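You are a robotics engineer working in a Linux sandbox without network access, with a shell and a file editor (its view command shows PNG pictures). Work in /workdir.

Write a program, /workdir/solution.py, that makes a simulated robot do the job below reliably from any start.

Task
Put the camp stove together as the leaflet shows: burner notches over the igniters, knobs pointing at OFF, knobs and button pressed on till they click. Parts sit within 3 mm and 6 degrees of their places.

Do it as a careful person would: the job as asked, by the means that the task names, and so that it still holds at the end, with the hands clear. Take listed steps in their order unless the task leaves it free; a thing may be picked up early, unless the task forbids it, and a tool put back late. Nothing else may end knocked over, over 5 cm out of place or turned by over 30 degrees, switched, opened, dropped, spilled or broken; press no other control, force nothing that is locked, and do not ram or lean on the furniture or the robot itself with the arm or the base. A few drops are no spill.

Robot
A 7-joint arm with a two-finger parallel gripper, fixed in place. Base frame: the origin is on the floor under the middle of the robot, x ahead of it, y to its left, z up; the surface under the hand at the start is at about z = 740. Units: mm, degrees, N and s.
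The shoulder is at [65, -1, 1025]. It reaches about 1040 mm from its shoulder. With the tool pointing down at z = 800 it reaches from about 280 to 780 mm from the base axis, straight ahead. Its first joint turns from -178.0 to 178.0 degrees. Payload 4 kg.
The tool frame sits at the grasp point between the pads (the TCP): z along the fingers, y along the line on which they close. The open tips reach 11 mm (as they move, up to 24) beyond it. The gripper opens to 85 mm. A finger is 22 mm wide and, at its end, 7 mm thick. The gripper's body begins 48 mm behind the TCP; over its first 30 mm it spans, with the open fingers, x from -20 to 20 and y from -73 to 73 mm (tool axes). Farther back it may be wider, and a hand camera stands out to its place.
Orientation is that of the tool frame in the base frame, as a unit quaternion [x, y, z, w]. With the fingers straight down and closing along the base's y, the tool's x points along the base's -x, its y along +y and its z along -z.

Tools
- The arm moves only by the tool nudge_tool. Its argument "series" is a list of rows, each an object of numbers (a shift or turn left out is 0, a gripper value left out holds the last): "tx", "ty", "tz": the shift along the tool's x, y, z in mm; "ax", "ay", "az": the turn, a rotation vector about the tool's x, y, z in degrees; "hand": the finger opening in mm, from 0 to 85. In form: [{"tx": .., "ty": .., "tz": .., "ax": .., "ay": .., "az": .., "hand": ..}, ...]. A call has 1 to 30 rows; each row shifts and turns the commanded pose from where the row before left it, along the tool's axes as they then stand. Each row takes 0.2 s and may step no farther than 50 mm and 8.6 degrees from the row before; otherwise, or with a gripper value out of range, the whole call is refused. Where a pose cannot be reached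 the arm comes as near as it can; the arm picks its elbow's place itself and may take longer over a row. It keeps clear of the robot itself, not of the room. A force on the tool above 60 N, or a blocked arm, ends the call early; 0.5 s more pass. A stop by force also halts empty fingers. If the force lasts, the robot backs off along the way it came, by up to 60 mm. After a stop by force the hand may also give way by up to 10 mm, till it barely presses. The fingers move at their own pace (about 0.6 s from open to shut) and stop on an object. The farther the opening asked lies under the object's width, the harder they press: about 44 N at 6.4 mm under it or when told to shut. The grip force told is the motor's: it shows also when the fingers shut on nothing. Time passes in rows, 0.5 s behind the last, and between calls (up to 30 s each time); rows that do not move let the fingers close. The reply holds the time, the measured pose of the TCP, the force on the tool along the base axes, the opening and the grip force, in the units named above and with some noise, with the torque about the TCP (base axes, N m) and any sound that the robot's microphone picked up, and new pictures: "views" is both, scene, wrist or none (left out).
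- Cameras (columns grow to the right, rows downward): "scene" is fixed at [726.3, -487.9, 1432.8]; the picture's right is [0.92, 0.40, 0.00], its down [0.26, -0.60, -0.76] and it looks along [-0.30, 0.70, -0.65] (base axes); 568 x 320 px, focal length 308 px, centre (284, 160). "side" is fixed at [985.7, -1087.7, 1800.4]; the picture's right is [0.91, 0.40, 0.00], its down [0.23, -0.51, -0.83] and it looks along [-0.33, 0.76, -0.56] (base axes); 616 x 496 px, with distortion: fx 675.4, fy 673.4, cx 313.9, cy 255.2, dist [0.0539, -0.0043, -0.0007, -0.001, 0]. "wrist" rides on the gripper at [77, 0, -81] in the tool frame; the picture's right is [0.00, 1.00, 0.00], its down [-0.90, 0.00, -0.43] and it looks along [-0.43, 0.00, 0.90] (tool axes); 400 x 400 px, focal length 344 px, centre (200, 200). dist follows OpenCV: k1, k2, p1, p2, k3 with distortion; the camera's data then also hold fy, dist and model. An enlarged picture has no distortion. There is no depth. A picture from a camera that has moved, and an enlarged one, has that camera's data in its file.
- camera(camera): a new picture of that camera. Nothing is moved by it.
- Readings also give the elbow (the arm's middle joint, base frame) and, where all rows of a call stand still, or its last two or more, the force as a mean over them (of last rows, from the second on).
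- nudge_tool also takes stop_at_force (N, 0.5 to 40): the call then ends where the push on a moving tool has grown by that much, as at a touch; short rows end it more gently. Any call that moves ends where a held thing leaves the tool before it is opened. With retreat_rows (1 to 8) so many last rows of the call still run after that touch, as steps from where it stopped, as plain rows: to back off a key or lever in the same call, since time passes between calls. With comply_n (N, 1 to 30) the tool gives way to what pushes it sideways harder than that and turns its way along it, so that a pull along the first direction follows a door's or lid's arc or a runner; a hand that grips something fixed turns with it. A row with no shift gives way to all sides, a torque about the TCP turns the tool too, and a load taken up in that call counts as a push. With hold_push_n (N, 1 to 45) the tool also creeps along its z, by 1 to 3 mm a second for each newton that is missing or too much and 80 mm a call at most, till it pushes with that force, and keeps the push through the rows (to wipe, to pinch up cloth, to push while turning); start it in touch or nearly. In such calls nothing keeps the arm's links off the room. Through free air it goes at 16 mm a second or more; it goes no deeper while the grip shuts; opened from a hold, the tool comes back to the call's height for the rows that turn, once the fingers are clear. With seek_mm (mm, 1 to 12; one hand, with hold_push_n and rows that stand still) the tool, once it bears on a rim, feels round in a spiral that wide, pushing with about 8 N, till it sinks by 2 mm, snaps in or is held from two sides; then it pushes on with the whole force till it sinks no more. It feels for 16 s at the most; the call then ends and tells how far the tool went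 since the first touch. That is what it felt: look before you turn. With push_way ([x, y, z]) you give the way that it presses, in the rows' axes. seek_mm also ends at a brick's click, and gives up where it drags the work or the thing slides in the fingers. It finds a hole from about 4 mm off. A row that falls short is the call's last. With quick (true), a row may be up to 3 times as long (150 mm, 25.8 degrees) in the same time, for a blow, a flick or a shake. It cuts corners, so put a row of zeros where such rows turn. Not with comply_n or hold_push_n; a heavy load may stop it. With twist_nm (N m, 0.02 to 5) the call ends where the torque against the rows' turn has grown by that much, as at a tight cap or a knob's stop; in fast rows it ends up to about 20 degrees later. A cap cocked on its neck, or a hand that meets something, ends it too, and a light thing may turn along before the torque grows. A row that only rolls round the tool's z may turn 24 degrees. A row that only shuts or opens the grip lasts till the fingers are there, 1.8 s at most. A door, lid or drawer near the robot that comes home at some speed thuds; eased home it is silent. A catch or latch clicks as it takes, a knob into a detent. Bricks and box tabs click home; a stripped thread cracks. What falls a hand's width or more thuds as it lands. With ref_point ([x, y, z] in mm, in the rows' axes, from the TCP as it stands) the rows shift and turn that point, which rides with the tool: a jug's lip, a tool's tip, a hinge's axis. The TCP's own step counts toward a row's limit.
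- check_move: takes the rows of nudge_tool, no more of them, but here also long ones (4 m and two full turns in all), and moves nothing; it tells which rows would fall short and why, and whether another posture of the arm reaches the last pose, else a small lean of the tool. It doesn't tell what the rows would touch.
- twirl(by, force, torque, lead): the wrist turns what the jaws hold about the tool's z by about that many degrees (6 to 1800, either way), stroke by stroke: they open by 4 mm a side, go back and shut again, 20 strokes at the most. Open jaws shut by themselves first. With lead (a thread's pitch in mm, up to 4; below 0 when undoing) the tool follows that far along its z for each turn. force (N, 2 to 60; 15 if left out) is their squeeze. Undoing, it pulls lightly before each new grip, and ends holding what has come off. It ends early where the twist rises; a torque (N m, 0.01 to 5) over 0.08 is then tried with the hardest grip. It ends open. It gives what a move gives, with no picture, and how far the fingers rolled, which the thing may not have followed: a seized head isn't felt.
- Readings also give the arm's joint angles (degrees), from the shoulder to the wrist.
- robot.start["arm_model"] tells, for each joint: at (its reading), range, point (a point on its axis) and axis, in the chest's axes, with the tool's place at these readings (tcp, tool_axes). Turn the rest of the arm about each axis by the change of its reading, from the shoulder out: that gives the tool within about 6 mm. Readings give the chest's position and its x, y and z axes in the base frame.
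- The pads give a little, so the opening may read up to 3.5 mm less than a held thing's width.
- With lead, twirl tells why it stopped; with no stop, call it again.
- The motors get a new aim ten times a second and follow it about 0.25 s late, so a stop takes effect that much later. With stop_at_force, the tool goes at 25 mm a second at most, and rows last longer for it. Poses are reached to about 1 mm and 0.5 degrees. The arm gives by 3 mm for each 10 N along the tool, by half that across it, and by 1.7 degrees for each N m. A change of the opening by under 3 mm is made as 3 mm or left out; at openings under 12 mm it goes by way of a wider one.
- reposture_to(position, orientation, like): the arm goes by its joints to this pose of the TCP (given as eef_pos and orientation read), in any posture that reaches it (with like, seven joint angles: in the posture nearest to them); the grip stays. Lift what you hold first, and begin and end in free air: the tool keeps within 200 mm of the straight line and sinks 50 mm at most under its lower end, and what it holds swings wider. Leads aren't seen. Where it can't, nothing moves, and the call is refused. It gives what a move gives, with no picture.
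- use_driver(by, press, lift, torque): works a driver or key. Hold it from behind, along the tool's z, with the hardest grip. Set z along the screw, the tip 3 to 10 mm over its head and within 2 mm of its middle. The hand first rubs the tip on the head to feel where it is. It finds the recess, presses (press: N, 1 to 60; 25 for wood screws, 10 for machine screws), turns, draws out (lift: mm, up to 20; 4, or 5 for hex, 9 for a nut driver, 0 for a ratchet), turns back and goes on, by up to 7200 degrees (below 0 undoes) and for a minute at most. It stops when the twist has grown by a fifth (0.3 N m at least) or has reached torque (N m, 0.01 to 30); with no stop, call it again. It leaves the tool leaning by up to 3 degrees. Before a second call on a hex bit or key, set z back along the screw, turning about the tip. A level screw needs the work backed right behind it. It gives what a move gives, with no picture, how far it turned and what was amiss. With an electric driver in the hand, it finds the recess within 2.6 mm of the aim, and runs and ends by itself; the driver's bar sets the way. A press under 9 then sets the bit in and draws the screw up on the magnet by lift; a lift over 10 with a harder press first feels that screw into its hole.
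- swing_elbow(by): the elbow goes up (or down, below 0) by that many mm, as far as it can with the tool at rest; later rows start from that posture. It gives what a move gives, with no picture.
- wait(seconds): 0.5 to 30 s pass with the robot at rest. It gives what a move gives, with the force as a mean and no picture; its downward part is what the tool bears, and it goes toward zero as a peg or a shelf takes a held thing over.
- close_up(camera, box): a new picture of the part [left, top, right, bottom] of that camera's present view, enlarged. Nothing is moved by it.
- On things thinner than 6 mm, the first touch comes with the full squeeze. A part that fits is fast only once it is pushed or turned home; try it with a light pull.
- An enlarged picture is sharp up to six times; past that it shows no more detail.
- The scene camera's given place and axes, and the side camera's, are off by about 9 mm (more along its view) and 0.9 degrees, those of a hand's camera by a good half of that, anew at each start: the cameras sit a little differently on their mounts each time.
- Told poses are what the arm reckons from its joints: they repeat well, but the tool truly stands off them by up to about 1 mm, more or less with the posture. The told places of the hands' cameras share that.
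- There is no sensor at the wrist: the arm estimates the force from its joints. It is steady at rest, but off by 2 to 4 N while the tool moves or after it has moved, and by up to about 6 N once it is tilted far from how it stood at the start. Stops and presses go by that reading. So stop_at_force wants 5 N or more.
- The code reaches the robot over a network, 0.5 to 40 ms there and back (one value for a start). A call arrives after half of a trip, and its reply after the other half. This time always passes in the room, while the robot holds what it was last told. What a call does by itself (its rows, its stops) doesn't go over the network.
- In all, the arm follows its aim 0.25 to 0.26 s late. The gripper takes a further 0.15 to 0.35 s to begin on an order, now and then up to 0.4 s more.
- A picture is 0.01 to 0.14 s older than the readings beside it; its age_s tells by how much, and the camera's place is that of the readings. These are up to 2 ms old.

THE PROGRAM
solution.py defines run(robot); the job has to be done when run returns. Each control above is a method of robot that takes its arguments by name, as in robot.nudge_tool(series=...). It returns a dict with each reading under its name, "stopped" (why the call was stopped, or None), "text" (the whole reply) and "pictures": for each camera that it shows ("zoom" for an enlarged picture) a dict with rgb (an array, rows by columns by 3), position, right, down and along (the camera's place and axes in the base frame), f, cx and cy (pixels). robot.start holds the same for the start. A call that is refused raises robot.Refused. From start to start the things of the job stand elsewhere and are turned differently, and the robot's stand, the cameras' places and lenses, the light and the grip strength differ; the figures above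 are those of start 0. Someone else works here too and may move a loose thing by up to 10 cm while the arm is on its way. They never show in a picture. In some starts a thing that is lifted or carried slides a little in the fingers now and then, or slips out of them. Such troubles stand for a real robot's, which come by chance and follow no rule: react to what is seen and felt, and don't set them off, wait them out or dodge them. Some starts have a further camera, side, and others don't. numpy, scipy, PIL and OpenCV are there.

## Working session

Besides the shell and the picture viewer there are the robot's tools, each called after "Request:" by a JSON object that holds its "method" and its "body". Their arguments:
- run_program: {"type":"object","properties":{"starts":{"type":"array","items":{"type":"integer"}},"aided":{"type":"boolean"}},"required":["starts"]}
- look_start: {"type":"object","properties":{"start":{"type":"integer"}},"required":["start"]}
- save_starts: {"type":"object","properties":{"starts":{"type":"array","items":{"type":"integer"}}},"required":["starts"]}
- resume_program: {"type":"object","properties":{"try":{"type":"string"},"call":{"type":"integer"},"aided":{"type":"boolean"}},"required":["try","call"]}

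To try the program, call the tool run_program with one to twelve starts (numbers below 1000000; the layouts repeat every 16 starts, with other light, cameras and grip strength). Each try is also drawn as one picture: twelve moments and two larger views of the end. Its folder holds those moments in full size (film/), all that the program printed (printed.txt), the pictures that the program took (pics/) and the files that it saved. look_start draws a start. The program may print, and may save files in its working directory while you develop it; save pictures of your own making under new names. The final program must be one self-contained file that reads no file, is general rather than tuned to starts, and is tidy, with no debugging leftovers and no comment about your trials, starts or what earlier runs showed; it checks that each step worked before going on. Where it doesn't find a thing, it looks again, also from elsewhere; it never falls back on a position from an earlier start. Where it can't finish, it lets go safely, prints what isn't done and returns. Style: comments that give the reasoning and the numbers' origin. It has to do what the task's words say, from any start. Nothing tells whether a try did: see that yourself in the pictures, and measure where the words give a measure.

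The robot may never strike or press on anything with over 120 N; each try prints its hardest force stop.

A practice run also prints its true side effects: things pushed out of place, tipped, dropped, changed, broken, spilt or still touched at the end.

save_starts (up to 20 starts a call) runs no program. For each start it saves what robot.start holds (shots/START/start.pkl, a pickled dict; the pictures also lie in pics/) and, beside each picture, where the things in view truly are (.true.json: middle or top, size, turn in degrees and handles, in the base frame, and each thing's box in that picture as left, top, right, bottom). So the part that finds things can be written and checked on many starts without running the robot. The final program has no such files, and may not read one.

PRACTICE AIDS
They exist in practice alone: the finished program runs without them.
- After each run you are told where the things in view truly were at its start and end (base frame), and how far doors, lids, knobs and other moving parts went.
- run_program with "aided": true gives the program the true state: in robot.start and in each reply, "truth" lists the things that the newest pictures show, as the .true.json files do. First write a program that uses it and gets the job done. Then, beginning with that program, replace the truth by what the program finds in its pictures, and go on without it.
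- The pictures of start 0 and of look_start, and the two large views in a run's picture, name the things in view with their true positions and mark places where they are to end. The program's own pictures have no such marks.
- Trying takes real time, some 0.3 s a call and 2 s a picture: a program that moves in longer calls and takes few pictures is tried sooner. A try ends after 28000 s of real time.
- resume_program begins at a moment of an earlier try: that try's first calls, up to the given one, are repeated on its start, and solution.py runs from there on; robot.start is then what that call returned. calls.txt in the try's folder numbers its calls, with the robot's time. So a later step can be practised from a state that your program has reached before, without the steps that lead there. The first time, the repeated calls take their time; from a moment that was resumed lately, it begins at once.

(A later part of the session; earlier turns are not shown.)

View /tmp/m.png

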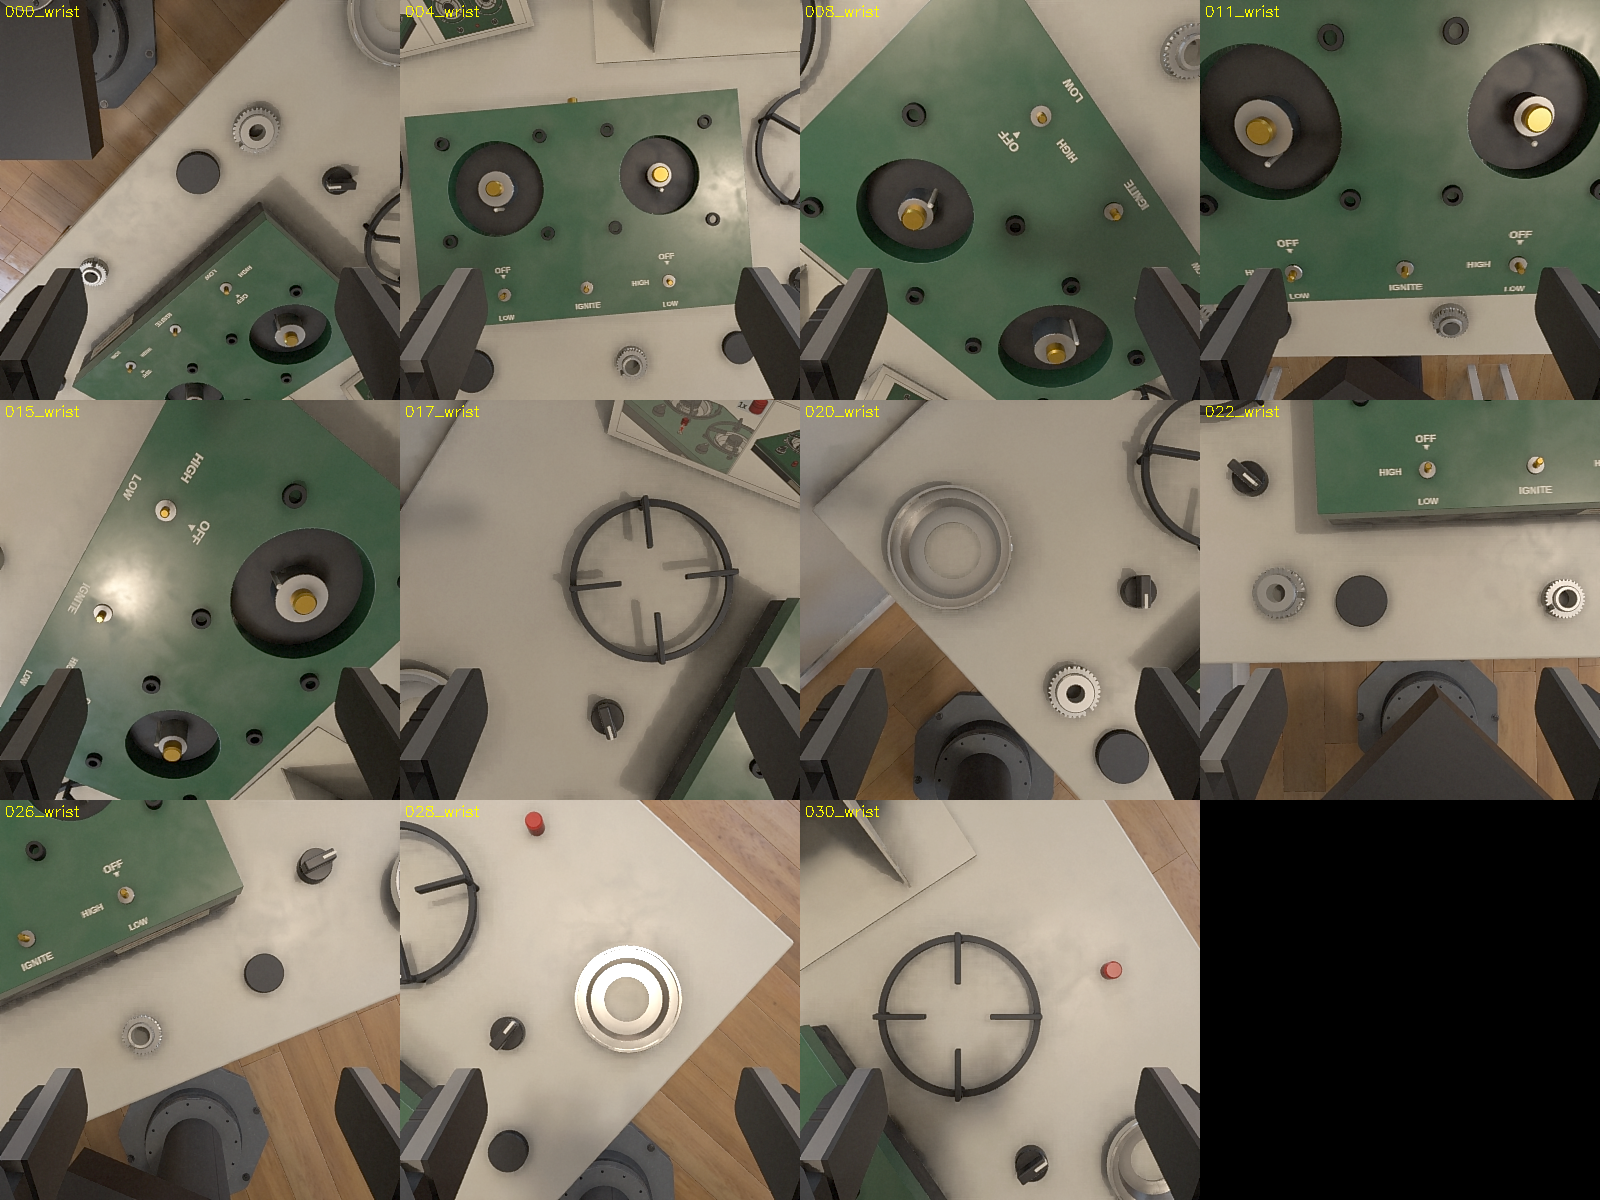

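Request:
{"method": "run_program", "body": {"starts": [1,2,3,4,5,6,7,8]}}

```text
start 1: the program ran to its end; ended at 42 s after 23 calls; force stops 0; side effects: none; picture: runs/007_start1/film.png
truly, at the start (base frame, mm): camp stove middle [410.0, 497.0, 782.0], turned -47.0 degrees; large drip bowl middle [-117.0, 651.0, 753.0], turned -137.0 degrees; large burner head middle [166.0, 426.0, 750.0], turned -163.0 degrees; large flame cap middle [45.0, 500.0, 746.0], turned 110.0 degrees; pan support middle [147.0, 761.0, 761.0], turned -57.0 degrees; small drip bowl middle [508.0, 54.0, 753.0], turned -86.0 degrees; small burner head middle [737.0, 66.0, 750.0], turned -19.0 degrees; small flame cap middle [410.0, 224.0, 746.0], turned 147.0 degrees; pan support middle [704.0, 271.0, 761.0], turned -35.0 degrees; stove knob middle [37.0, 644.0, 754.0], turned 68.0 degrees; stove knob middle [521.0, 213.0, 754.0], turned 148.0 degrees; igniter button middle [614.0, -30.0, 749.0], turned -1.0 degrees
truly, at the end (base frame, mm): camp stove middle [410.0, 497.0, 782.0], turned -47.0 degrees; large drip bowl middle [-117.0, 651.0, 753.0], turned -137.0 degrees; large burner head middle [166.0, 426.0, 750.0], turned -163.0 degrees; large flame cap middle [45.0, 500.0, 746.0], turned 110.0 degrees; pan support middle [147.0, 761.0, 761.0], turned -57.0 degrees; small drip bowl middle [508.0, 54.0, 753.0], turned -86.0 degrees; small burner head middle [737.0, 66.0, 750.0], turned -19.0 degrees; small flame cap middle [410.0, 224.0, 746.0], turned 147.0 degrees; pan support middle [704.0, 271.0, 761.0], turned -35.0 degrees; stove knob middle [37.0, 644.0, 754.0], turned 68.0 degrees; stove knob middle [521.0, 213.0, 754.0], turned 148.0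 degrees; igniter button middle [614.0, -30.0, 749.0], turned -1.0 degrees; press leaflet middle [779.0, 510.0, 873.0], turned 135.0 degrees
[68.2, 5.0, 0.5, 90.0, 0.0, 85.1, 90.2] 1.9
stove [402.  483.5 736.7] -47.01 6.3
stove [403.1 491.1 739.4] -46.96 mount [-0.16 -1.15 -2.42] [ 0.72 -0.36 -0.07] 25.6
[86.7, 49.5, 18.1, 38.3, -16.4, 68.2, 6.1] 30.3
[95.4, 27.2, -0.8, 78.5, 0.7, 49.4, -0.6] 32.9
[74.6, -0.2, -2.6, 114.8, -0.6, 40.5, 1.2] 35.4
[56.1, -12.5, 10.9, 124.7, 5.3, 42.9, -5.9] 37.4
[37.7, 5.1, 33.6, 110.2, -6.2, 40.5, 6.3] 39.5
[35.5, 31.6, 27.1, 73.8, -20.0, 53.8, 13.7] 41.5
cpu 2.4190521169999997

start 2: the program ran to its end; ended at 46 s after 24 calls; force stops 0; side effects: none; picture: runs/007_start2/film.png
truly, at the start (base frame, mm): camp stove middle [435.0, 445.0, 782.0], turned -50.0 degrees; large drip bowl middle [-51.0, 625.0, 753.0], turned 152.0 degrees; large burner head middle [91.0, 451.0, 750.0], turned 36.0 degrees; large flame cap middle [185.0, 577.0, 746.0], turned -42.0 degrees; pan support middle [164.0, 777.0, 761.0], turned 49.0 degrees; small drip bowl middle [597.0, -17.0, 753.0], turned -49.0 degrees; small burner head middle [433.0, 146.0, 750.0], turned -17.0 degrees; small flame cap middle [320.0, 228.0, 746.0], turned 180.0 degrees; pan support middle [754.0, 206.0, 761.0], turned 21.0 degrees; stove knob middle [93.0, 556.0, 754.0], turned -13.0 degrees; stove knob middle [679.0, 44.0, 754.0], turned -44.0 degrees; igniter button middle [720.0, -29.0, 749.0], turned 48.0 degrees
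truly, at the end (base frame, mm): camp stove middle [435.0, 445.0, 782.0], turned -50.0 degrees; large drip bowl middle [-51.0, 625.0, 753.0], turned 152.0 degrees; large burner head middle [91.0, 451.0, 750.0], turned 36.0 degrees; large flame cap middle [185.0, 577.0, 746.0], turned -42.0 degrees; pan support middle [164.0, 777.0, 761.0], turned 49.0 degrees; small drip bowl middle [597.0, -17.0, 753.0], turned -49.0 degrees; small burner head middle [433.0, 146.0, 750.0], turned -17.0 degrees; small flame cap middle [320.0, 228.0, 746.0], turned 180.0 degrees; pan support middle [754.0, 206.0, 761.0], turned 21.0 degrees; stove knob middle [93.0, 556.0, 754.0], turned -13.0 degrees; stove knob middle [679.0, 44.0, 754.0], turned -44.0 degrees; igniter button middle [720.0, -29.0, 749.0], turned 48.0 degrees; press leaflet middle [814.0, 475.0, 873.0], turned 135.0 degrees
[78.1, 6.7, -0.3, 92.4, 0.0, 80.7, 90.0] 1.3
stove [432.3 445.3 747.9] -50.0 6.5
stove [429.  440.5 739.7] -50.16 mount [0.71 5.3  8.91] [-0.06  0.01  0.13] 25.9
[84.6, 43.5, 17.4, 50.2, -15.2, 62.6, 7.5] 30.4
[96.1, 23.0, 5.1, 84.7, -3.6, 47.9, 2.8] 32.2
[78.5, -4.6, 5.2, 119.2, 0.1, 40.1, 0.5] 34.6
[58.0, -12.4, 5.6, 124.7, 21.1, 49.4, -48.6] 37.1
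[6.5, 4.9, 6.6, 109.3, -0.8, 41.0, 1.1] 43.6
[10.8, 29.2, -5.5, 75.2, 3.6, 50.8, -2.5] 45.6
cpu 2.449424033

start 3: the program ran to its end; ended at 39 s after 22 calls; force stops 0; side effects: none; picture: runs/007_start3/film.png
truly, at the start (base frame, mm): camp stove middle [494.0, 423.0, 782.0], turned -45.0 degrees; large drip bowl middle [55.0, 620.0, 753.0], turned 8.0 degrees; large burner head middle [195.0, 401.0, 750.0], turned -29.0 degrees; large flame cap middle [167.0, 518.0, 746.0], turned -57.0 degrees; pan support middle [321.0, 724.0, 761.0], turned 152.0 degrees; small drip bowl middle [626.0, 16.0, 753.0], turned 52.0 degrees; small burner head middle [523.0, 84.0, 750.0], turned 115.0 degrees; small flame cap middle [286.0, 353.0, 746.0], turned 167.0 degrees; pan support middle [781.0, 237.0, 761.0], turned -33.0 degrees; stove knob middle [254.0, 548.0, 754.0], turned -56.0 degrees; stove knob middle [632.0, 177.0, 754.0], turned -87.0 degrees; igniter button middle [823.0, -12.0, 749.0], turned 117.0 degrees
truly, at the end (base frame, mm): camp stove middle [494.0, 423.0, 782.0], turned -45.0 degrees; large drip bowl middle [55.0, 620.0, 753.0], turned 8.0 degrees; large burner head middle [195.0, 401.0, 750.0], turned -29.0 degrees; large flame cap middle [167.0, 518.0, 746.0], turned -57.0 degrees; pan support middle [321.0, 724.0, 761.0], turned 152.0 degrees; small drip bowl middle [626.0, 16.0, 753.0], turned 52.0 degrees; small burner head middle [523.0, 84.0, 750.0], turned 115.0 degrees; small flame cap middle [286.0, 353.0, 746.0], turned 167.0 degrees; pan support middle [781.0, 237.0, 761.0], turned -33.0 degrees; stove knob middle [254.0, 548.0, 754.0], turned -56.0 degrees; stove knob middle [632.0, 177.0,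 754.0], turned -87.0 degrees; igniter button middle [823.0, -12.0, 749.0], turned 117.0 degrees; press leaflet middle [885.0, 475.0, 873.0], turned 135.0 degrees
[32.9, 25.7, -1.8, 71.5, 0.7, 83.0, 89.6] 3.3
stove [491.3 421.8 745.1] -44.57 7.3
stove [487.2 418.  738.8] -45.05 mount [3.4  4.01 7.54] [-0.26 -0.43  0.48] 20.8
[75.3, 38.1, 1.6, 59.6, -1.4, 57.5, 1.3] 25.3
[84.5, 15.5, -5.2, 96.2, 1.8, 43.3, -1.4] 27.4
[68.6, -7.3, 5.1, 121.4, 1.3, 41.0, -1.2] 29.4
[53.5, -8.0, 25.3, 121.3, 6.5, 41.1, -6.2] 31.6
[-0.4, 17.3, 0.6, 93.6, -0.5, 43.9, 0.6] 36.5
[11.8, 41.0, -2.6, 54.3, 2.0, 59.9, -1.0] 38.7
cpu 2.37254065

start 4: the program ran to its end; ended at 41 s after 23 calls; force stops 0; side effects: none; picture: runs/007_start4/film.png
truly, at the start (base frame, mm): camp stove middle [600.0, 427.0, 782.0], turned -39.0 degrees; large drip bowl middle [93.0, 614.0, 753.0], turned 134.0 degrees; large burner head middle [291.0, 366.0, 750.0], turned 136.0 degrees; large flame cap middle [266.0, 581.0, 746.0], turned 74.0 degrees; pan support middle [340.0, 737.0, 761.0], turned -48.0 degrees; small drip bowl middle [682.0, 0.0, 753.0], turned 133.0 degrees; small burner head middle [537.0, 91.0, 750.0], turned 23.0 degrees; small flame cap middle [444.0, 237.0, 746.0], turned 116.0 degrees; pan support middle [881.0, 202.0, 761.0], turned 136.0 degrees; stove knob middle [195.0, 690.0, 754.0], turned 108.0 degrees; stove knob middle [753.0, 99.0, 754.0], turned -86.0 degrees; igniter button middle [808.0, -52.0, 749.0], turned -59.0 degrees
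truly, at the end (base frame, mm): camp stove middle [600.0, 427.0, 782.0], turned -39.0 degrees; large drip bowl middle [93.0, 614.0, 753.0], turned 134.0 degrees; large burner head middle [291.0, 366.0, 750.0], turned 136.0 degrees; large flame cap middle [266.0, 581.0, 746.0], turned 74.0 degrees; pan support middle [340.0, 737.0, 761.0], turned -48.0 degrees; small drip bowl middle [682.0, 0.0, 753.0], turned 133.0 degrees; small burner head middle [537.0, 91.0, 750.0], turned 23.0 degrees; small flame cap middle [444.0, 237.0, 746.0], turned 116.0 degrees; pan support middle [881.0, 202.0, 761.0], turned 136.0 degrees; stove knob middle [195.0, 690.0, 754.0], turned 108.0 degrees; stove knob middle [753.0, 99.0, 754.0], turned -86.0 degrees; igniter button middle [808.0, -52.0, 749.0], turned -59.0 degrees; press leaflet middle [955.0, 475.0, 873.0], turned 135.0 degrees
[87.9, 19.5, 2.9, 79.1, -0.9, 81.4, 91.0] 1.0
stove [590.  415.3 749.4] -38.27 6.4
stove [595.  420.  739.4] -38.72 mount [-1.45 -6.32 11.14] [0.02 0.08 0.44] 26.5
[76.5, 38.7, 17.3, 59.7, -13.7, 58.3, 7.5] 30.8
[89.0, 10.8, 12.8, 102.5, -4.6, 42.3, 4.7] 32.8
[72.7, -1.5, 24.9, 116.0, 0.2, 40.4, 0.2] 35.0
[49.6, 10.9, 37.8, 104.1, -13.0, 42.7, 12.4] 36.9
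[19.3, 40.9, 39.5, 60.6, -31.9, 61.7, 17.6] 39.3
[25.6, 50.7, 35.3, 46.7, -35.5, 54.7, 15.4] 41.2
cpu 2.443242672

start 5: the program ran to its end; ended at 39 s after 21 calls; force stops 0; side effects: none; picture: runs/007_start5/film.png
truly, at the start (base frame, mm): camp stove middle [542.0, -53.0, 782.0], turned -89.0 degrees; large drip bowl middle [412.0, 435.0, 753.0], turned 3.0 degrees; large burner head middle [368.0, 231.0, 750.0], turned -106.0 degrees; large flame cap middle [343.0, 64.0, 746.0], turned 100.0 degrees; pan support middle [628.0, 293.0, 761.0], turned -109.0 degrees; small drip bowl middle [355.0, -496.0, 753.0], turned -115.0 degrees; small burner head middle [340.0, -151.0, 750.0], turned -30.0 degrees; small flame cap middle [334.0, -65.0, 746.0], turned 19.0 degrees; pan support middle [616.0, -430.0, 761.0], turned -83.0 degrees; stove knob middle [474.0, 223.0, 754.0], turned -51.0 degrees; stove knob middle [452.0, -345.0, 754.0], turned -127.0 degrees; igniter button middle [489.0, -490.0, 749.0], turned -177.0 degrees
truly, at the end (base frame, mm): camp stove middle [542.0, -53.0, 782.0], turned -89.0 degrees; large drip bowl middle [412.0, 435.0, 753.0], turned 3.0 degrees; large burner head middle [368.0, 231.0, 750.0], turned -106.0 degrees; large flame cap middle [343.0, 64.0, 746.0], turned 100.0 degrees; pan support middle [628.0, 293.0, 761.0], turned -109.0 degrees; small drip bowl middle [355.0, -496.0, 753.0], turned -115.0 degrees; small burner head middle [340.0, -151.0, 750.0], turned -30.0 degrees; small flame cap middle [334.0, -65.0, 746.0], turned 19.0 degrees; pan support middle [616.0, -430.0, 761.0], turned -83.0 degrees; stove knob middle [474.0, 223.0, 754.0], turned -51.0 degrees; stove knob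 middle [452.0, -345.0, 754.0], turned -127.0 degrees; igniter button middle [489.0, -490.0, 749.0], turned -177.0 degrees; press leaflet middle [861.0, -290.0, 873.0], turned 90.0 degrees
[-7.5, 12.6, 1.3, 88.5, -0.1, 78.9, 90.2] 6.3
stove [534.  -57.7 736.6] -89.66 10.5
stove [533.1 -52.8 739.1] -89.32 mount [-0.76  2.75 -1.74] [ 0.15 -0.49 -0.35] 24.4
[19.4, 21.0, -17.3, 89.5, 9.7, 45.7, -7.8] 28.8
[22.7, -0.1, -28.1, 114.9, 0.1, 40.2, 0.3] 30.9
[6.2, -8.3, -8.0, 117.7, -2.2, 58.6, 3.3] 32.9
[-17.3, -2.1, 18.4, 112.1, 0.9, 57.8, -0.7] 35.2
[-33.9, 13.4, 30.5, 100.8, -12.4, 42.8, 11.4] 37.4
[-28.1, 31.1, 21.7, 73.8, -15.8, 52.7, 10.7] 39.2
cpu 2.4147637389999996

start 6: the program ran to its end; ended at 46 s after 24 calls; force stops 0; side effects: none; picture: runs/007_start6/film.png
truly, at the start (base frame, mm): camp stove middle [537.0, 358.0, 782.0], turned -45.0 degrees; large drip bowl middle [63.0, 484.0, 753.0], turned -136.0 degrees; large burner head middle [306.0, 278.0, 750.0], turned 107.0 degrees; large flame cap middle [166.0, 588.0, 746.0], turned 54.0 degrees; pan support middle [295.0, 681.0, 761.0], turned 42.0 degrees; small drip bowl middle [621.0, -16.0, 753.0], turned 141.0 degrees; small burner head middle [451.0, 176.0, 750.0], turned 156.0 degrees; small flame cap middle [499.0, 121.0, 746.0], turned -159.0 degrees; pan support middle [903.0, 61.0, 761.0], turned -47.0 degrees; stove knob middle [254.0, 439.0, 754.0], turned 132.0 degrees; stove knob middle [759.0, 102.0, 754.0], turned 115.0 degrees; igniter button middle [774.0, 11.0, 749.0], turned -152.0 degrees
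truly, at the end (base frame, mm): camp stove middle [537.0, 358.0, 782.0], turned -45.0 degrees; large drip bowl middle [63.0, 484.0, 753.0], turned -136.0 degrees; large burner head middle [306.0, 278.0, 750.0], turned 107.0 degrees; large flame cap middle [166.0, 588.0, 746.0], turned 54.0 degrees; pan support middle [295.0, 681.0, 761.0], turned 42.0 degrees; small drip bowl middle [621.0, -16.0, 753.0], turned 141.0 degrees; small burner head middle [451.0, 176.0, 750.0], turned 156.0 degrees; small flame cap middle [499.0, 121.0, 746.0], turned -159.0 degrees; pan support middle [903.0, 61.0, 761.0], turned -47.0 degrees; stove knob middle [254.0, 439.0, 754.0], turned 132.0 degrees; stove knob middle [759.0, 102.0, 754.0], turned 115.0 degrees; igniter button middle [774.0, 11.0, 749.0], turned -152.0 degrees; press leaflet middle [920.0, 369.0, 873.0], turned 135.0 degrees
[53.9, 15.6, 0.0, 81.7, 0.1, 83.0, 90.0] 2.5
stove [525.3 348.7 741. ] -44.63 7.1
stove [531.1 351.2 738.6] -44.89 mount [-1.43 -6.36  3.06] [-0.07  0.29  0.25] 28.1
[79.6, 30.8, 17.6, 73.6, -13.4, 51.8, 9.1] 32.6
[95.9, 6.7, 13.7, 107.5, -3.1, 41.1, 3.1] 34.6
[83.2, -14.5, 23.6, 125.7, 13.0, 43.2, -14.8] 36.6
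[13.0, -3.9, -0.8, 118.7, -0.5, 40.0, 0.8] 41.9
[0.2, 24.0, 10.3, 83.9, -6.2, 48.0, 4.7] 44.0
[9.8, 46.3, 6.1, 43.9, -5.3, 65.0, 2.3] 46.0
cpu 2.418243887

start 7: the program ran to its end; ended at 37 s after 21 calls; force stops 0; side effects: none; picture: runs/007_start7/film.png
truly, at the start (base frame, mm): camp stove middle [490.0, 491.0, 782.0], turned -46.0 degrees; large drip bowl middle [76.0, 679.0, 753.0], turned -41.0 degrees; large burner head middle [152.0, 499.0, 750.0], turned 156.0 degrees; large flame cap middle [260.0, 375.0, 746.0], turned 24.0 degrees; pan support middle [275.0, 761.0, 761.0], turned -54.0 degrees; small drip bowl middle [580.0, 58.0, 753.0], turned -25.0 degrees; small burner head middle [494.0, 140.0, 750.0], turned 85.0 degrees; small flame cap middle [391.0, 283.0, 746.0], turned -100.0 degrees; pan support middle [791.0, 260.0, 761.0], turned -54.0 degrees; stove knob middle [209.0, 602.0, 754.0], turned 117.0 degrees; stove knob middle [604.0, 193.0, 754.0], turned -111.0 degrees; igniter button middle [834.0, 98.0, 749.0], turned 37.0 degrees
truly, at the end (base frame, mm): camp stove middle [490.0, 491.0, 782.0], turned -46.0 degrees; large drip bowl middle [76.0, 679.0, 753.0], turned -41.0 degrees; large burner head middle [152.0, 499.0, 750.0], turned 156.0 degrees; large flame cap middle [260.0, 375.0, 746.0], turned 24.0 degrees; pan support middle [275.0, 761.0, 761.0], turned -54.0 degrees; small drip bowl middle [580.0, 58.0, 753.0], turned -25.0 degrees; small burner head middle [494.0, 140.0, 750.0], turned 85.0 degrees; small flame cap middle [391.0, 283.0, 746.0], turned -100.0 degrees; pan support middle [791.0, 260.0, 761.0], turned -54.0 degrees; stove knob middle [209.0, 602.0, 754.0], turned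 117.0 degrees; stove knob middle [604.0, 193.0, 754.0], turned -111.0 degrees; igniter button middle [834.0, 98.0, 749.0], turned 37.0 degrees; press leaflet middle [849.0, 510.0, 873.0], turned 135.0 degrees
[9.0, 14.2, -1.4, 93.9, 0.2, 72.0, 89.9] 3.5
stove [483.5 489.  735.1] -45.9 7.1
stove [484.2 484.2 739.1] -45.96 mount [ 5.53  0.35 -4.1 ] [-0.34 -0.17  0.06] 21.5
[72.7, 35.4, -5.4, 71.5, 5.3, 38.4, -3.5] 26.2
[82.3, 25.3, -10.5, 82.2, 7.2, 48.0, -5.6] 28.1
[63.0, 1.7, -4.1, 113.3, -0.5, 39.8, 1.0] 30.1
[45.0, -3.1, 11.2, 117.6, 0.5, 40.6, -0.3] 32.2
[28.3, 17.4, 30.3, 95.3, -14.9, 45.3, 12.6] 34.4
[27.9, 42.9, 24.4, 52.7, -20.4, 62.2, 10.6] 36.5
cpu 2.3808330840000003

start 8: the program ran to its end; ended at 39 s after 22 calls; force stops 0; side effects: none; picture: runs/007_start8/film.png
truly, at the start (base frame, mm): camp stove middle [529.0, 464.0, 782.0], turned 132.0 degrees; large drip bowl middle [57.0, 682.0, 753.0], turned -148.0 degrees; large burner head middle [211.0, 476.0, 750.0], turned -71.0 degrees; large flame cap middle [273.0, 580.0, 746.0], turned -49.0 degrees; pan support middle [289.0, 787.0, 761.0], turned 43.0 degrees; small drip bowl middle [757.0, -4.0, 753.0], turned -132.0 degrees; small burner head middle [343.0, 321.0, 750.0], turned 179.0 degrees; small flame cap middle [427.0, 252.0, 746.0], turned 29.0 degrees; pan support middle [877.0, 213.0, 761.0], turned 51.0 degrees; stove knob middle [200.0, 628.0, 754.0], turned 2.0 degrees; stove knob middle [662.0, 184.0, 754.0], turned 58.0 degrees; igniter button middle [684.0, 61.0, 749.0], turned 118.0 degrees
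truly, at the end (base frame, mm): camp stove middle [529.0, 464.0, 782.0], turned 132.0 degrees; large drip bowl middle [57.0, 682.0, 753.0], turned -148.0 degrees; large burner head middle [211.0, 476.0, 750.0], turned -71.0 degrees; large flame cap middle [273.0, 580.0, 746.0], turned -49.0 degrees; pan support middle [289.0, 787.0, 761.0], turned 43.0 degrees; small drip bowl middle [757.0, -4.0, 753.0], turned -132.0 degrees; small burner head middle [343.0, 321.0, 750.0], turned 179.0 degrees; small flame cap middle [427.0, 252.0, 746.0], turned 29.0 degrees; pan support middle [877.0, 213.0, 761.0], turned 51.0 degrees; stove knob middle [200.0, 628.0, 754.0], turned 2.0 degrees; stove knob middle [662.0, 184.0, 754.0], turned 58.0 degrees; igniter button middle [684.0, 61.0, 749.0], turned 118.0 degrees; press leaflet middle [920.0, 510.0, 873.0], turned 135.0 degrees
[42.4, 8.6, -1.7, 87.9, 0.3, 83.5, 90.0] 3.0
stove [531.9 470.  750.4] 132.44 7.2
stove [535.5 469.7 739.6] 132.13 mount [ 1.58 -1.2  12.36] [0.14 0.12 0.31] 21.6
[76.8, 36.5, 9.8, 69.3, -9.4, 39.8, 6.2] 26.3
[88.9, 24.9, 7.7, 82.0, -5.3, 48.3, 3.9] 28.2
[75.6, 3.4, 15.3, 111.1, -2.3, 40.8, 2.5] 30.3
[57.3, 0.7, 28.8, 114.2, -1.3, 39.9, 2.0] 32.3
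[3.5, 21.0, 0.1, 88.1, 0.0, 45.9, 0.4] 37.1
[14.4, 49.2, -1.8, 38.0, 1.6, 67.9, -0.7] 39.2
cpu 2.355014656
```

Request:
{"method": "run_program", "body": {"starts": [9,10,11,12,13,14,15]}}

```text
start 9: the program ran to its end; ended at 37 s after 21 calls; force stops 0; side effects: none; picture: runs/008_start9/film.png
truly, at the start (base frame, mm): camp stove middle [565.0, 425.0, 782.0], turned -43.0 degrees; large drip bowl middle [46.0, 622.0, 753.0], turned 133.0 degrees; large burner head middle [233.0, 498.0, 750.0], turned 1.0 degrees; large flame cap middle [306.0, 567.0, 746.0], turned -74.0 degrees; pan support middle [386.0, 731.0, 761.0], turned -58.0 degrees; small drip bowl middle [728.0, 11.0, 753.0], turned -47.0 degrees; small burner head middle [364.0, 339.0, 750.0], turned -45.0 degrees; small flame cap middle [891.0, 33.0, 746.0], turned -94.0 degrees; pan support middle [913.0, 219.0, 761.0], turned 140.0 degrees; stove knob middle [176.0, 645.0, 754.0], turned -30.0 degrees; stove knob middle [686.0, 183.0, 754.0], turned 45.0 degrees; igniter button middle [686.0, 101.0, 749.0], turned -62.0 degrees
truly, at the end (base frame, mm): camp stove middle [565.0, 425.0, 782.0], turned -43.0 degrees; large drip bowl middle [46.0, 622.0, 753.0], turned 133.0 degrees; large burner head middle [233.0, 498.0, 750.0], turned 1.0 degrees; large flame cap middle [306.0, 567.0, 746.0], turned -74.0 degrees; pan support middle [386.0, 731.0, 761.0], turned -58.0 degrees; small drip bowl middle [728.0, 11.0, 753.0], turned -47.0 degrees; small burner head middle [364.0, 339.0, 750.0], turned -45.0 degrees; small flame cap middle [891.0, 33.0, 746.0], turned -94.0 degrees; pan support middle [913.0, 219.0, 761.0], turned 140.0 degrees; stove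 knob middle [176.0, 645.0, 754.0], turned -30.0 degrees; stove knob middle [686.0, 183.0, 754.0], turned 45.0 degrees; igniter button middle [686.0, 101.0, 749.0], turned -62.0 degrees; press leaflet middle [920.0, 510.0, 873.0], turned 135.0 degrees
[27.0, 15.0, -3.1, 93.6, 0.7, 71.3, 89.5] 3.3
stove [560.7 417.1 735.7] -43.72 7.2
stove [560.4 418.6 739.3] -43.65 mount [ 0.81 -1.29 -3.1 ] [-0.11 -0.29 -0.1 ] 21.7
[70.4, 40.7, 1.6, 54.7, -1.2, 59.8, 0.6] 26.3
[79.8, 14.7, -2.5, 97.2, 1.1, 42.9, -0.5] 28.3
[62.7, -2.4, 8.8, 117.0, 0.3, 40.5, -0.3] 30.4
[43.7, 3.2, 24.6, 111.6, -3.2, 40.7, 3.5] 32.5
[20.1, 30.4, 34.2, 77.3, -24.3, 53.4, 17.3] 34.7
[26.4, 40.2, 28.5, 65.8, -28.5, 44.2, 17.4] 36.6
cpu 2.399157694

start 10: the program ran to its end; ended at 36 s after 21 calls; force stops 0; side effects: none; picture: runs/008_start10/film.png
truly, at the start (base frame, mm): camp stove middle [547.0, 345.0, 782.0], turned -43.0 degrees; large drip bowl middle [40.0, 511.0, 753.0], turned 5.0 degrees; large burner head middle [138.0, 344.0, 750.0], turned 93.0 degrees; large flame cap middle [214.0, 440.0, 746.0], turned -15.0 degrees; pan support middle [293.0, 676.0, 761.0], turned -57.0 degrees; small drip bowl middle [675.0, -106.0, 753.0], turned -32.0 degrees; small burner head middle [549.0, 7.0, 750.0], turned -115.0 degrees; small flame cap middle [460.0, 141.0, 746.0], turned 35.0 degrees; pan support middle [826.0, 125.0, 761.0], turned -40.0 degrees; stove knob middle [204.0, 554.0, 754.0], turned -16.0 degrees; stove knob middle [711.0, 41.0, 754.0], turned -104.0 degrees; igniter button middle [851.0, -80.0, 749.0], turned 83.0 degrees
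truly, at the end (base frame, mm): camp stove middle [547.0, 345.0, 782.0], turned -43.0 degrees; large drip bowl middle [40.0, 511.0, 753.0], turned 5.0 degrees; large burner head middle [138.0, 344.0, 750.0], turned 93.0 degrees; large flame cap middle [214.0, 440.0, 746.0], turned -15.0 degrees; pan support middle [293.0, 676.0, 761.0], turned -57.0 degrees; small drip bowl middle [675.0, -106.0, 753.0], turned -32.0 degrees; small burner head middle [549.0, 7.0, 750.0], turned -115.0 degrees; small flame cap middle [460.0, 141.0, 746.0], turned 35.0 degrees; pan support middle [826.0, 125.0, 761.0], turned -40.0 degrees; stove knob middle [204.0, 554.0, 754.0], turned -16.0 degrees; stove knob middle [711.0, 41.0, 754.0], turned -104.0 degrees; igniter button middle [851.0, -80.0, 749.0], turned 83.0 degrees; press leaflet middle [885.0, 404.0, 873.0], turned 135.0 degrees
[3.5, 10.6, -1.2, 84.7, 0.2, 84.7, 90.0] 4.6
stove [539.3 337.9 738.8] -43.24 7.9
stove [541.9 338.5 739.2] -43.23 mount [ 1.1  -4.79 -0.02] [-0.3  -0.02 -0.01] 21.4
[60.8, 29.1, -13.0, 76.3, 9.0, 50.5, -6.7] 25.7
[61.9, 4.8, -22.5, 110.0, 4.2, 40.8, -3.7] 27.7
[45.3, -10.7, -14.1, 123.8, 13.8, 45.4, -38.8] 29.8
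[33.3, -2.4, 21.1, 116.9, 1.3, 40.6, -0.8] 31.9
[11.5, 28.4, 30.4, 79.6, -20.6, 51.7, 15.0] 34.0
[14.2, 50.4, 24.1, 37.5, -21.9, 69.6, 7.7] 36.0
cpu 2.448033113

start 11: the program ran to its end; ended at 36 s after 21 calls; force stops 0; side effects: none; picture: runs/008_start11/film.png
truly, at the start (base frame, mm): camp stove middle [471.0, 556.0, 782.0], turned -43.0 degrees; large drip bowl middle [-28.0, 724.0, 753.0], turned 8.0 degrees; large burner head middle [238.0, 490.0, 750.0], turned 68.0 degrees; large flame cap middle [145.0, 578.0, 746.0], turned -64.0 degrees; pan support middle [245.0, 856.0, 761.0], turned 62.0 degrees; small drip bowl middle [608.0, 81.0, 753.0], turned -46.0 degrees; small burner head middle [284.0, 363.0, 750.0], turned -44.0 degrees; small flame cap middle [435.0, 248.0, 746.0], turned 58.0 degrees; pan support middle [752.0, 294.0, 761.0], turned -30.0 degrees; stove knob middle [207.0, 677.0, 754.0], turned 15.0 degrees; stove knob middle [495.0, 218.0, 754.0], turned -146.0 degrees; igniter button middle [736.0, 107.0, 749.0], turned -112.0 degrees
truly, at the end (base frame, mm): camp stove middle [471.0, 556.0, 782.0], turned -43.0 degrees; large drip bowl middle [-28.0, 724.0, 753.0], turned 8.0 degrees; large burner head middle [238.0, 490.0, 750.0], turned 68.0 degrees; large flame cap middle [145.0, 578.0, 746.0], turned -64.0 degrees; pan support middle [245.0, 856.0, 761.0], turned 62.0 degrees; small drip bowl middle [608.0, 81.0, 753.0], turned -46.0 degrees; small burner head middle [284.0, 363.0, 750.0], turned -44.0 degrees; small flame cap middle [435.0, 248.0, 746.0], turned 58.0 degrees; pan support middle [752.0, 294.0, 761.0], turned -30.0 degrees; stove knob middle [207.0, 677.0, 754.0],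 turned 15.0 degrees; stove knob middle [495.0, 218.0, 754.0], turned -146.0 degrees; igniter button middle [736.0, 107.0, 749.0], turned -112.0 degrees; press leaflet middle [849.0, 581.0, 873.0], turned 135.0 degrees
[52.2, 11.5, 1.1, 93.8, -0.2, 74.9, 90.6] 2.7
stove [473.  552.6 740.9] -42.96 6.8
stove [464.8 549.  740. ] -43.34 mount [-4.16  6.15  1.06] [-0.25 -0.03  0.37] 21.1
[83.5, 41.7, 10.1, 59.8, -10.2, 44.3, 5.9] 25.8
[96.1, 30.7, 8.3, 72.8, -6.1, 51.6, 4.4] 27.6
[78.0, 6.9, 7.7, 107.1, -2.2, 40.7, 2.4] 30.0
[60.7, 1.0, 20.6, 113.2, -0.8, 41.2, 1.1] 31.9
[38.3, 19.4, 35.3, 93.5, -18.5, 46.5, 15.6] 34.1
[33.5, 47.0, 28.9, 45.3, -25.3, 66.7, 11.0] 36.0
cpu 2.458294005

start 12: the program ran to its end; ended at 38 s after 22 calls; force stops 0; side effects: none; picture: runs/008_start12/film.png
truly, at the start (base frame, mm): camp stove middle [444.0, 487.0, 782.0], turned -44.0 degrees; large drip bowl middle [-25.0, 706.0, 753.0], turned -108.0 degrees; large burner head middle [156.0, 580.0, 750.0], turned -38.0 degrees; large flame cap middle [299.0, 311.0, 746.0], turned 85.0 degrees; pan support middle [229.0, 794.0, 761.0], turned 150.0 degrees; small drip bowl middle [582.0, 102.0, 753.0], turned 134.0 degrees; small burner head middle [446.0, 183.0, 750.0], turned -101.0 degrees; small flame cap middle [543.0, 214.0, 746.0], turned 112.0 degrees; pan support middle [744.0, 289.0, 761.0], turned 143.0 degrees; stove knob middle [87.0, 632.0, 754.0], turned -12.0 degrees; stove knob middle [684.0, 145.0, 754.0], turned 147.0 degrees; igniter button middle [726.0, 113.0, 749.0], turned -59.0 degrees
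truly, at the end (base frame, mm): camp stove middle [444.0, 487.0, 782.0], turned -44.0 degrees; large drip bowl middle [-25.0, 706.0, 753.0], turned -108.0 degrees; large burner head middle [156.0, 580.0, 750.0], turned -38.0 degrees; large flame cap middle [299.0, 311.0, 746.0], turned 85.0 degrees; pan support middle [229.0, 794.0, 761.0], turned 150.0 degrees; small drip bowl middle [582.0, 102.0, 753.0], turned 134.0 degrees; small burner head middle [446.0, 183.0, 750.0], turned -101.0 degrees; small flame cap middle [543.0, 214.0, 746.0], turned 112.0 degrees; pan support middle [744.0, 289.0, 761.0], turned 143.0 degrees; stove knob middle [87.0, 632.0, 754.0], turned -12.0 degrees; stove knob middle [684.0, 145.0, 754.0], turned 147.0 degrees; igniter button middle [726.0, 113.0, 749.0], turned -59.0 degrees; press leaflet middle [814.0, 546.0, 873.0], turned 135.0 degrees
[91.1, 8.3, -1.8, 84.9, 0.2, 86.8, 89.9] 1.4
stove [441.4 486.4 748.9] -44.28 9.6
stove [438.6 481.5 739.1] -43.88 mount [ 1.84  4.83 10.96] [-0.05 -0.1  -0.41] 23.1
[76.6, 46.4, -7.8, 44.1, 6.3, 64.9, -2.7] 27.7
[84.4, 23.5, -13.6, 85.3, 8.4, 47.0, -6.2] 29.6
[65.5, -2.1, -6.2, 116.8, -0.4, 40.0, 0.5] 31.6
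[51.1, -7.9, 13.2, 121.5, 3.9, 41.4, -3.8] 33.5
[32.7, 13.6, 33.2, 100.7, -13.5, 43.5, 12.1] 35.5
[31.0, 37.8, 24.2, 62.3, -19.5, 57.8, 11.6] 37.5
cpu 2.518314601

start 13: the program ran to its end; ended at 41 s after 23 calls; force stops 0; side effects: none; picture: runs/008_start13/film.png
truly, at the start (base frame, mm): camp stove middle [459.0, 529.0, 782.0], turned -45.0 degrees; large drip bowl middle [-13.0, 713.0, 753.0], turned -154.0 degrees; large burner head middle [151.0, 530.0, 750.0], turned -152.0 degrees; large flame cap middle [293.0, 420.0, 746.0], turned 45.0 degrees; pan support middle [272.0, 817.0, 761.0], turned -57.0 degrees; small drip bowl middle [686.0, 47.0, 753.0], turned -76.0 degrees; small burner head middle [574.0, 288.0, 750.0], turned -121.0 degrees; small flame cap middle [398.0, 271.0, 746.0], turned 115.0 degrees; pan support middle [747.0, 346.0, 761.0], turned -35.0 degrees; stove knob middle [171.0, 698.0, 754.0], turned 3.0 degrees; stove knob middle [641.0, 243.0, 754.0], turned 6.0 degrees; igniter button middle [853.0, 153.0, 749.0], turned -105.0 degrees
truly, at the end (base frame, mm): camp stove middle [459.0, 529.0, 782.0], turned -45.0 degrees; large drip bowl middle [-13.0, 713.0, 753.0], turned -154.0 degrees; large burner head middle [151.0, 530.0, 750.0], turned -152.0 degrees; large flame cap middle [293.0, 420.0, 746.0], turned 45.0 degrees; pan support middle [272.0, 817.0, 761.0], turned -57.0 degrees; small drip bowl middle [686.0, 47.0, 753.0], turned -76.0 degrees; small burner head middle [574.0, 288.0, 750.0], turned -121.0 degrees; small flame cap middle [398.0, 271.0, 746.0], turned 115.0 degrees; pan support middle [747.0, 346.0, 761.0], turned -35.0 degrees; stove knob middle [171.0, 698.0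, 754.0], turned 3.0 degrees; stove knob middle [641.0, 243.0, 754.0], turned 6.0 degrees; igniter button middle [853.0, 153.0, 749.0], turned -105.0 degrees; press leaflet middle [849.0, 581.0, 873.0], turned 135.0 degrees
[82.1, 20.7, -0.1, 79.7, 0.1, 79.6, 90.3] 1.2
stove [452.1 524.3 735.1] -45.25 6.2
stove [452.6 523.3 739.4] -45.06 mount [ 3.5   4.19 -3.49] [ 0.44 -0.3  -0.22] 26.4
[87.9, 38.8, 17.6, 66.6, -17.4, 41.0, 11.1] 31.2
[97.0, 29.1, 8.6, 74.9, -6.3, 51.6, 4.4] 33.0
[79.1, 4.4, 7.6, 110.3, -1.7, 40.2, 1.7] 35.0
[61.6, -3.4, 20.9, 117.4, 2.1, 40.9, -1.6] 37.1
[40.5, 15.6, 39.0, 99.2, -17.0, 44.3, 15.3] 39.3
[34.9, 41.9, 31.0, 56.1, -26.2, 62.1, 13.8] 41.3
cpu 2.456267896

start 14: the program ran to its end; ended at 36 s after 21 calls; force stops 0; side effects: none; picture: runs/008_start14/film.png
truly, at the start (base frame, mm): camp stove middle [422.0, 410.0, 782.0], turned -39.0 degrees; large drip bowl middle [-45.0, 635.0, 753.0], turned -97.0 degrees; large burner head middle [106.0, 510.0, 750.0], turned -75.0 degrees; large flame cap middle [149.0, 361.0, 746.0], turned -93.0 degrees; pan support middle [216.0, 743.0, 761.0], turned -65.0 degrees; small drip bowl middle [555.0, -36.0, 753.0], turned 130.0 degrees; small burner head middle [379.0, 163.0, 750.0], turned -54.0 degrees; small flame cap middle [280.0, 244.0, 746.0], turned -75.0 degrees; pan support middle [750.0, 213.0, 761.0], turned 23.0 degrees; stove knob middle [167.0, 568.0, 754.0], turned 31.0 degrees; stove knob middle [608.0, 112.0, 754.0], turned -105.0 degrees; igniter button middle [717.0, -55.0, 749.0], turned -1.0 degrees
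truly, at the end (base frame, mm): camp stove middle [422.0, 410.0, 782.0], turned -39.0 degrees; large drip bowl middle [-45.0, 635.0, 753.0], turned -97.0 degrees; large burner head middle [106.0, 510.0, 750.0], turned -75.0 degrees; large flame cap middle [149.0, 361.0, 746.0], turned -93.0 degrees; pan support middle [216.0, 743.0, 761.0], turned -65.0 degrees; small drip bowl middle [555.0, -36.0, 753.0], turned 130.0 degrees; small burner head middle [379.0, 163.0, 750.0], turned -54.0 degrees; small flame cap middle [280.0, 244.0, 746.0], turned -75.0 degrees; pan support middle [750.0, 213.0, 761.0], turned 23.0 degrees; stove knob middle [167.0, 568.0, 754.0], turned 31.0 degrees; stove knob middle [608.0, 112.0, 754.0], turned -105.0 degrees; igniter button middle [717.0, -55.0, 749.0], turned -1.0 degrees; press leaflet middle [814.0, 475.0, 873.0], turned 135.0 degrees
[46.3, 14.4, 1.2, 82.7, -0.2, 83.2, 90.5] 2.9
stove [414.7 405.2 736.8] -39.5 7.1
stove [416.5 403.4 739.7] -39.36 mount [ 1.82  2.95 -2.48] [ 0.36  0.07 -0.13] 20.9
[77.3, 30.1, -7.4, 73.8, 5.2, 51.7, -3.5] 25.3
[84.1, 9.5, -16.5, 104.6, 5.5, 41.3, -5.1] 27.2
[65.0, 2.1, -4.5, 108.2, 0.1, 57.9, 0.6] 29.2
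[47.0, -11.5, 4.9, 124.2, 20.9, 48.8, -47.8] 32.0
[25.0, 14.5, 33.0, 99.6, -14.9, 43.7, 13.6] 34.2
[27.7, 35.1, 23.7, 66.9, -18.4, 55.9, 11.5] 36.2
cpu 2.5520106389999997

start 15: the program ran to its end; ended at 39 s after 21 calls; force stops 0; side effects: none; picture: runs/008_start15/film.png
truly, at the start (base frame, mm): camp stove middle [592.0, 446.0, 782.0], turned -49.0 degrees; large drip bowl middle [125.0, 664.0, 753.0], turned -138.0 degrees; large burner head middle [399.0, 316.0, 750.0], turned 145.0 degrees; large flame cap middle [270.0, 442.0, 746.0], turned -55.0 degrees; pan support middle [350.0, 748.0, 761.0], turned 143.0 degrees; small drip bowl middle [716.0, -12.0, 753.0], turned -10.0 degrees; small burner head middle [449.0, 250.0, 750.0], turned -18.0 degrees; small flame cap middle [676.0, 137.0, 746.0], turned -20.0 degrees; pan support middle [907.0, 162.0, 761.0], turned 45.0 degrees; stove knob middle [302.0, 575.0, 754.0], turned -146.0 degrees; stove knob middle [740.0, 183.0, 754.0], turned -93.0 degrees; igniter button middle [813.0, 91.0, 749.0], turned -65.0 degrees
truly, at the end (base frame, mm): camp stove middle [592.0, 446.0, 782.0], turned -49.0 degrees; large drip bowl middle [125.0, 664.0, 753.0], turned -138.0 degrees; large burner head middle [399.0, 316.0, 750.0], turned 145.0 degrees; large flame cap middle [270.0, 442.0, 746.0], turned -55.0 degrees; pan support middle [350.0, 748.0, 761.0], turned 143.0 degrees; small drip bowl middle [716.0, -12.0, 753.0], turned -10.0 degrees; small burner head middle [449.0, 250.0, 750.0], turned -18.0 degrees; small flame cap middle [676.0, 137.0, 746.0], turned -20.0 degrees; pan support middle [907.0, 162.0, 761.0], turned 45.0 degrees; stove knob middle [302.0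, 575.0, 754.0], turned -146.0 degrees; stove knob middle [740.0, 183.0, 754.0], turned -93.0 degrees; igniter button middle [813.0, 91.0, 749.0], turned -65.0 degrees; press leaflet middle [955.0, 475.0, 873.0], turned 135.0 degrees
[1.1, 12.2, -0.7, 86.3, 0.2, 81.5, 89.9] 4.8
stove [583.2 450.6 739.4] -48.77 8.7
stove [584.8 441.4 739.2] -48.77 mount [2.06 5.31 0.46] [0.06 0.71 0.02] 23.9
[66.9, 36.0, -1.1, 70.4, 1.8, 38.5, -1.4] 28.6
[74.6, 23.5, -6.3, 84.6, 3.6, 47.1, -2.6] 30.4
[56.3, 4.1, 1.7, 110.3, -0.7, 40.5, 1.2] 32.4
[38.1, 4.8, 15.6, 109.5, -2.7, 41.0, 2.8] 34.5
[17.9, 27.4, 27.5, 80.3, -18.2, 50.9, 13.6] 36.9
[23.3, 39.7, 22.8, 65.4, -23.1, 43.2, 14.4] 38.7
cpu 2.344319622
```

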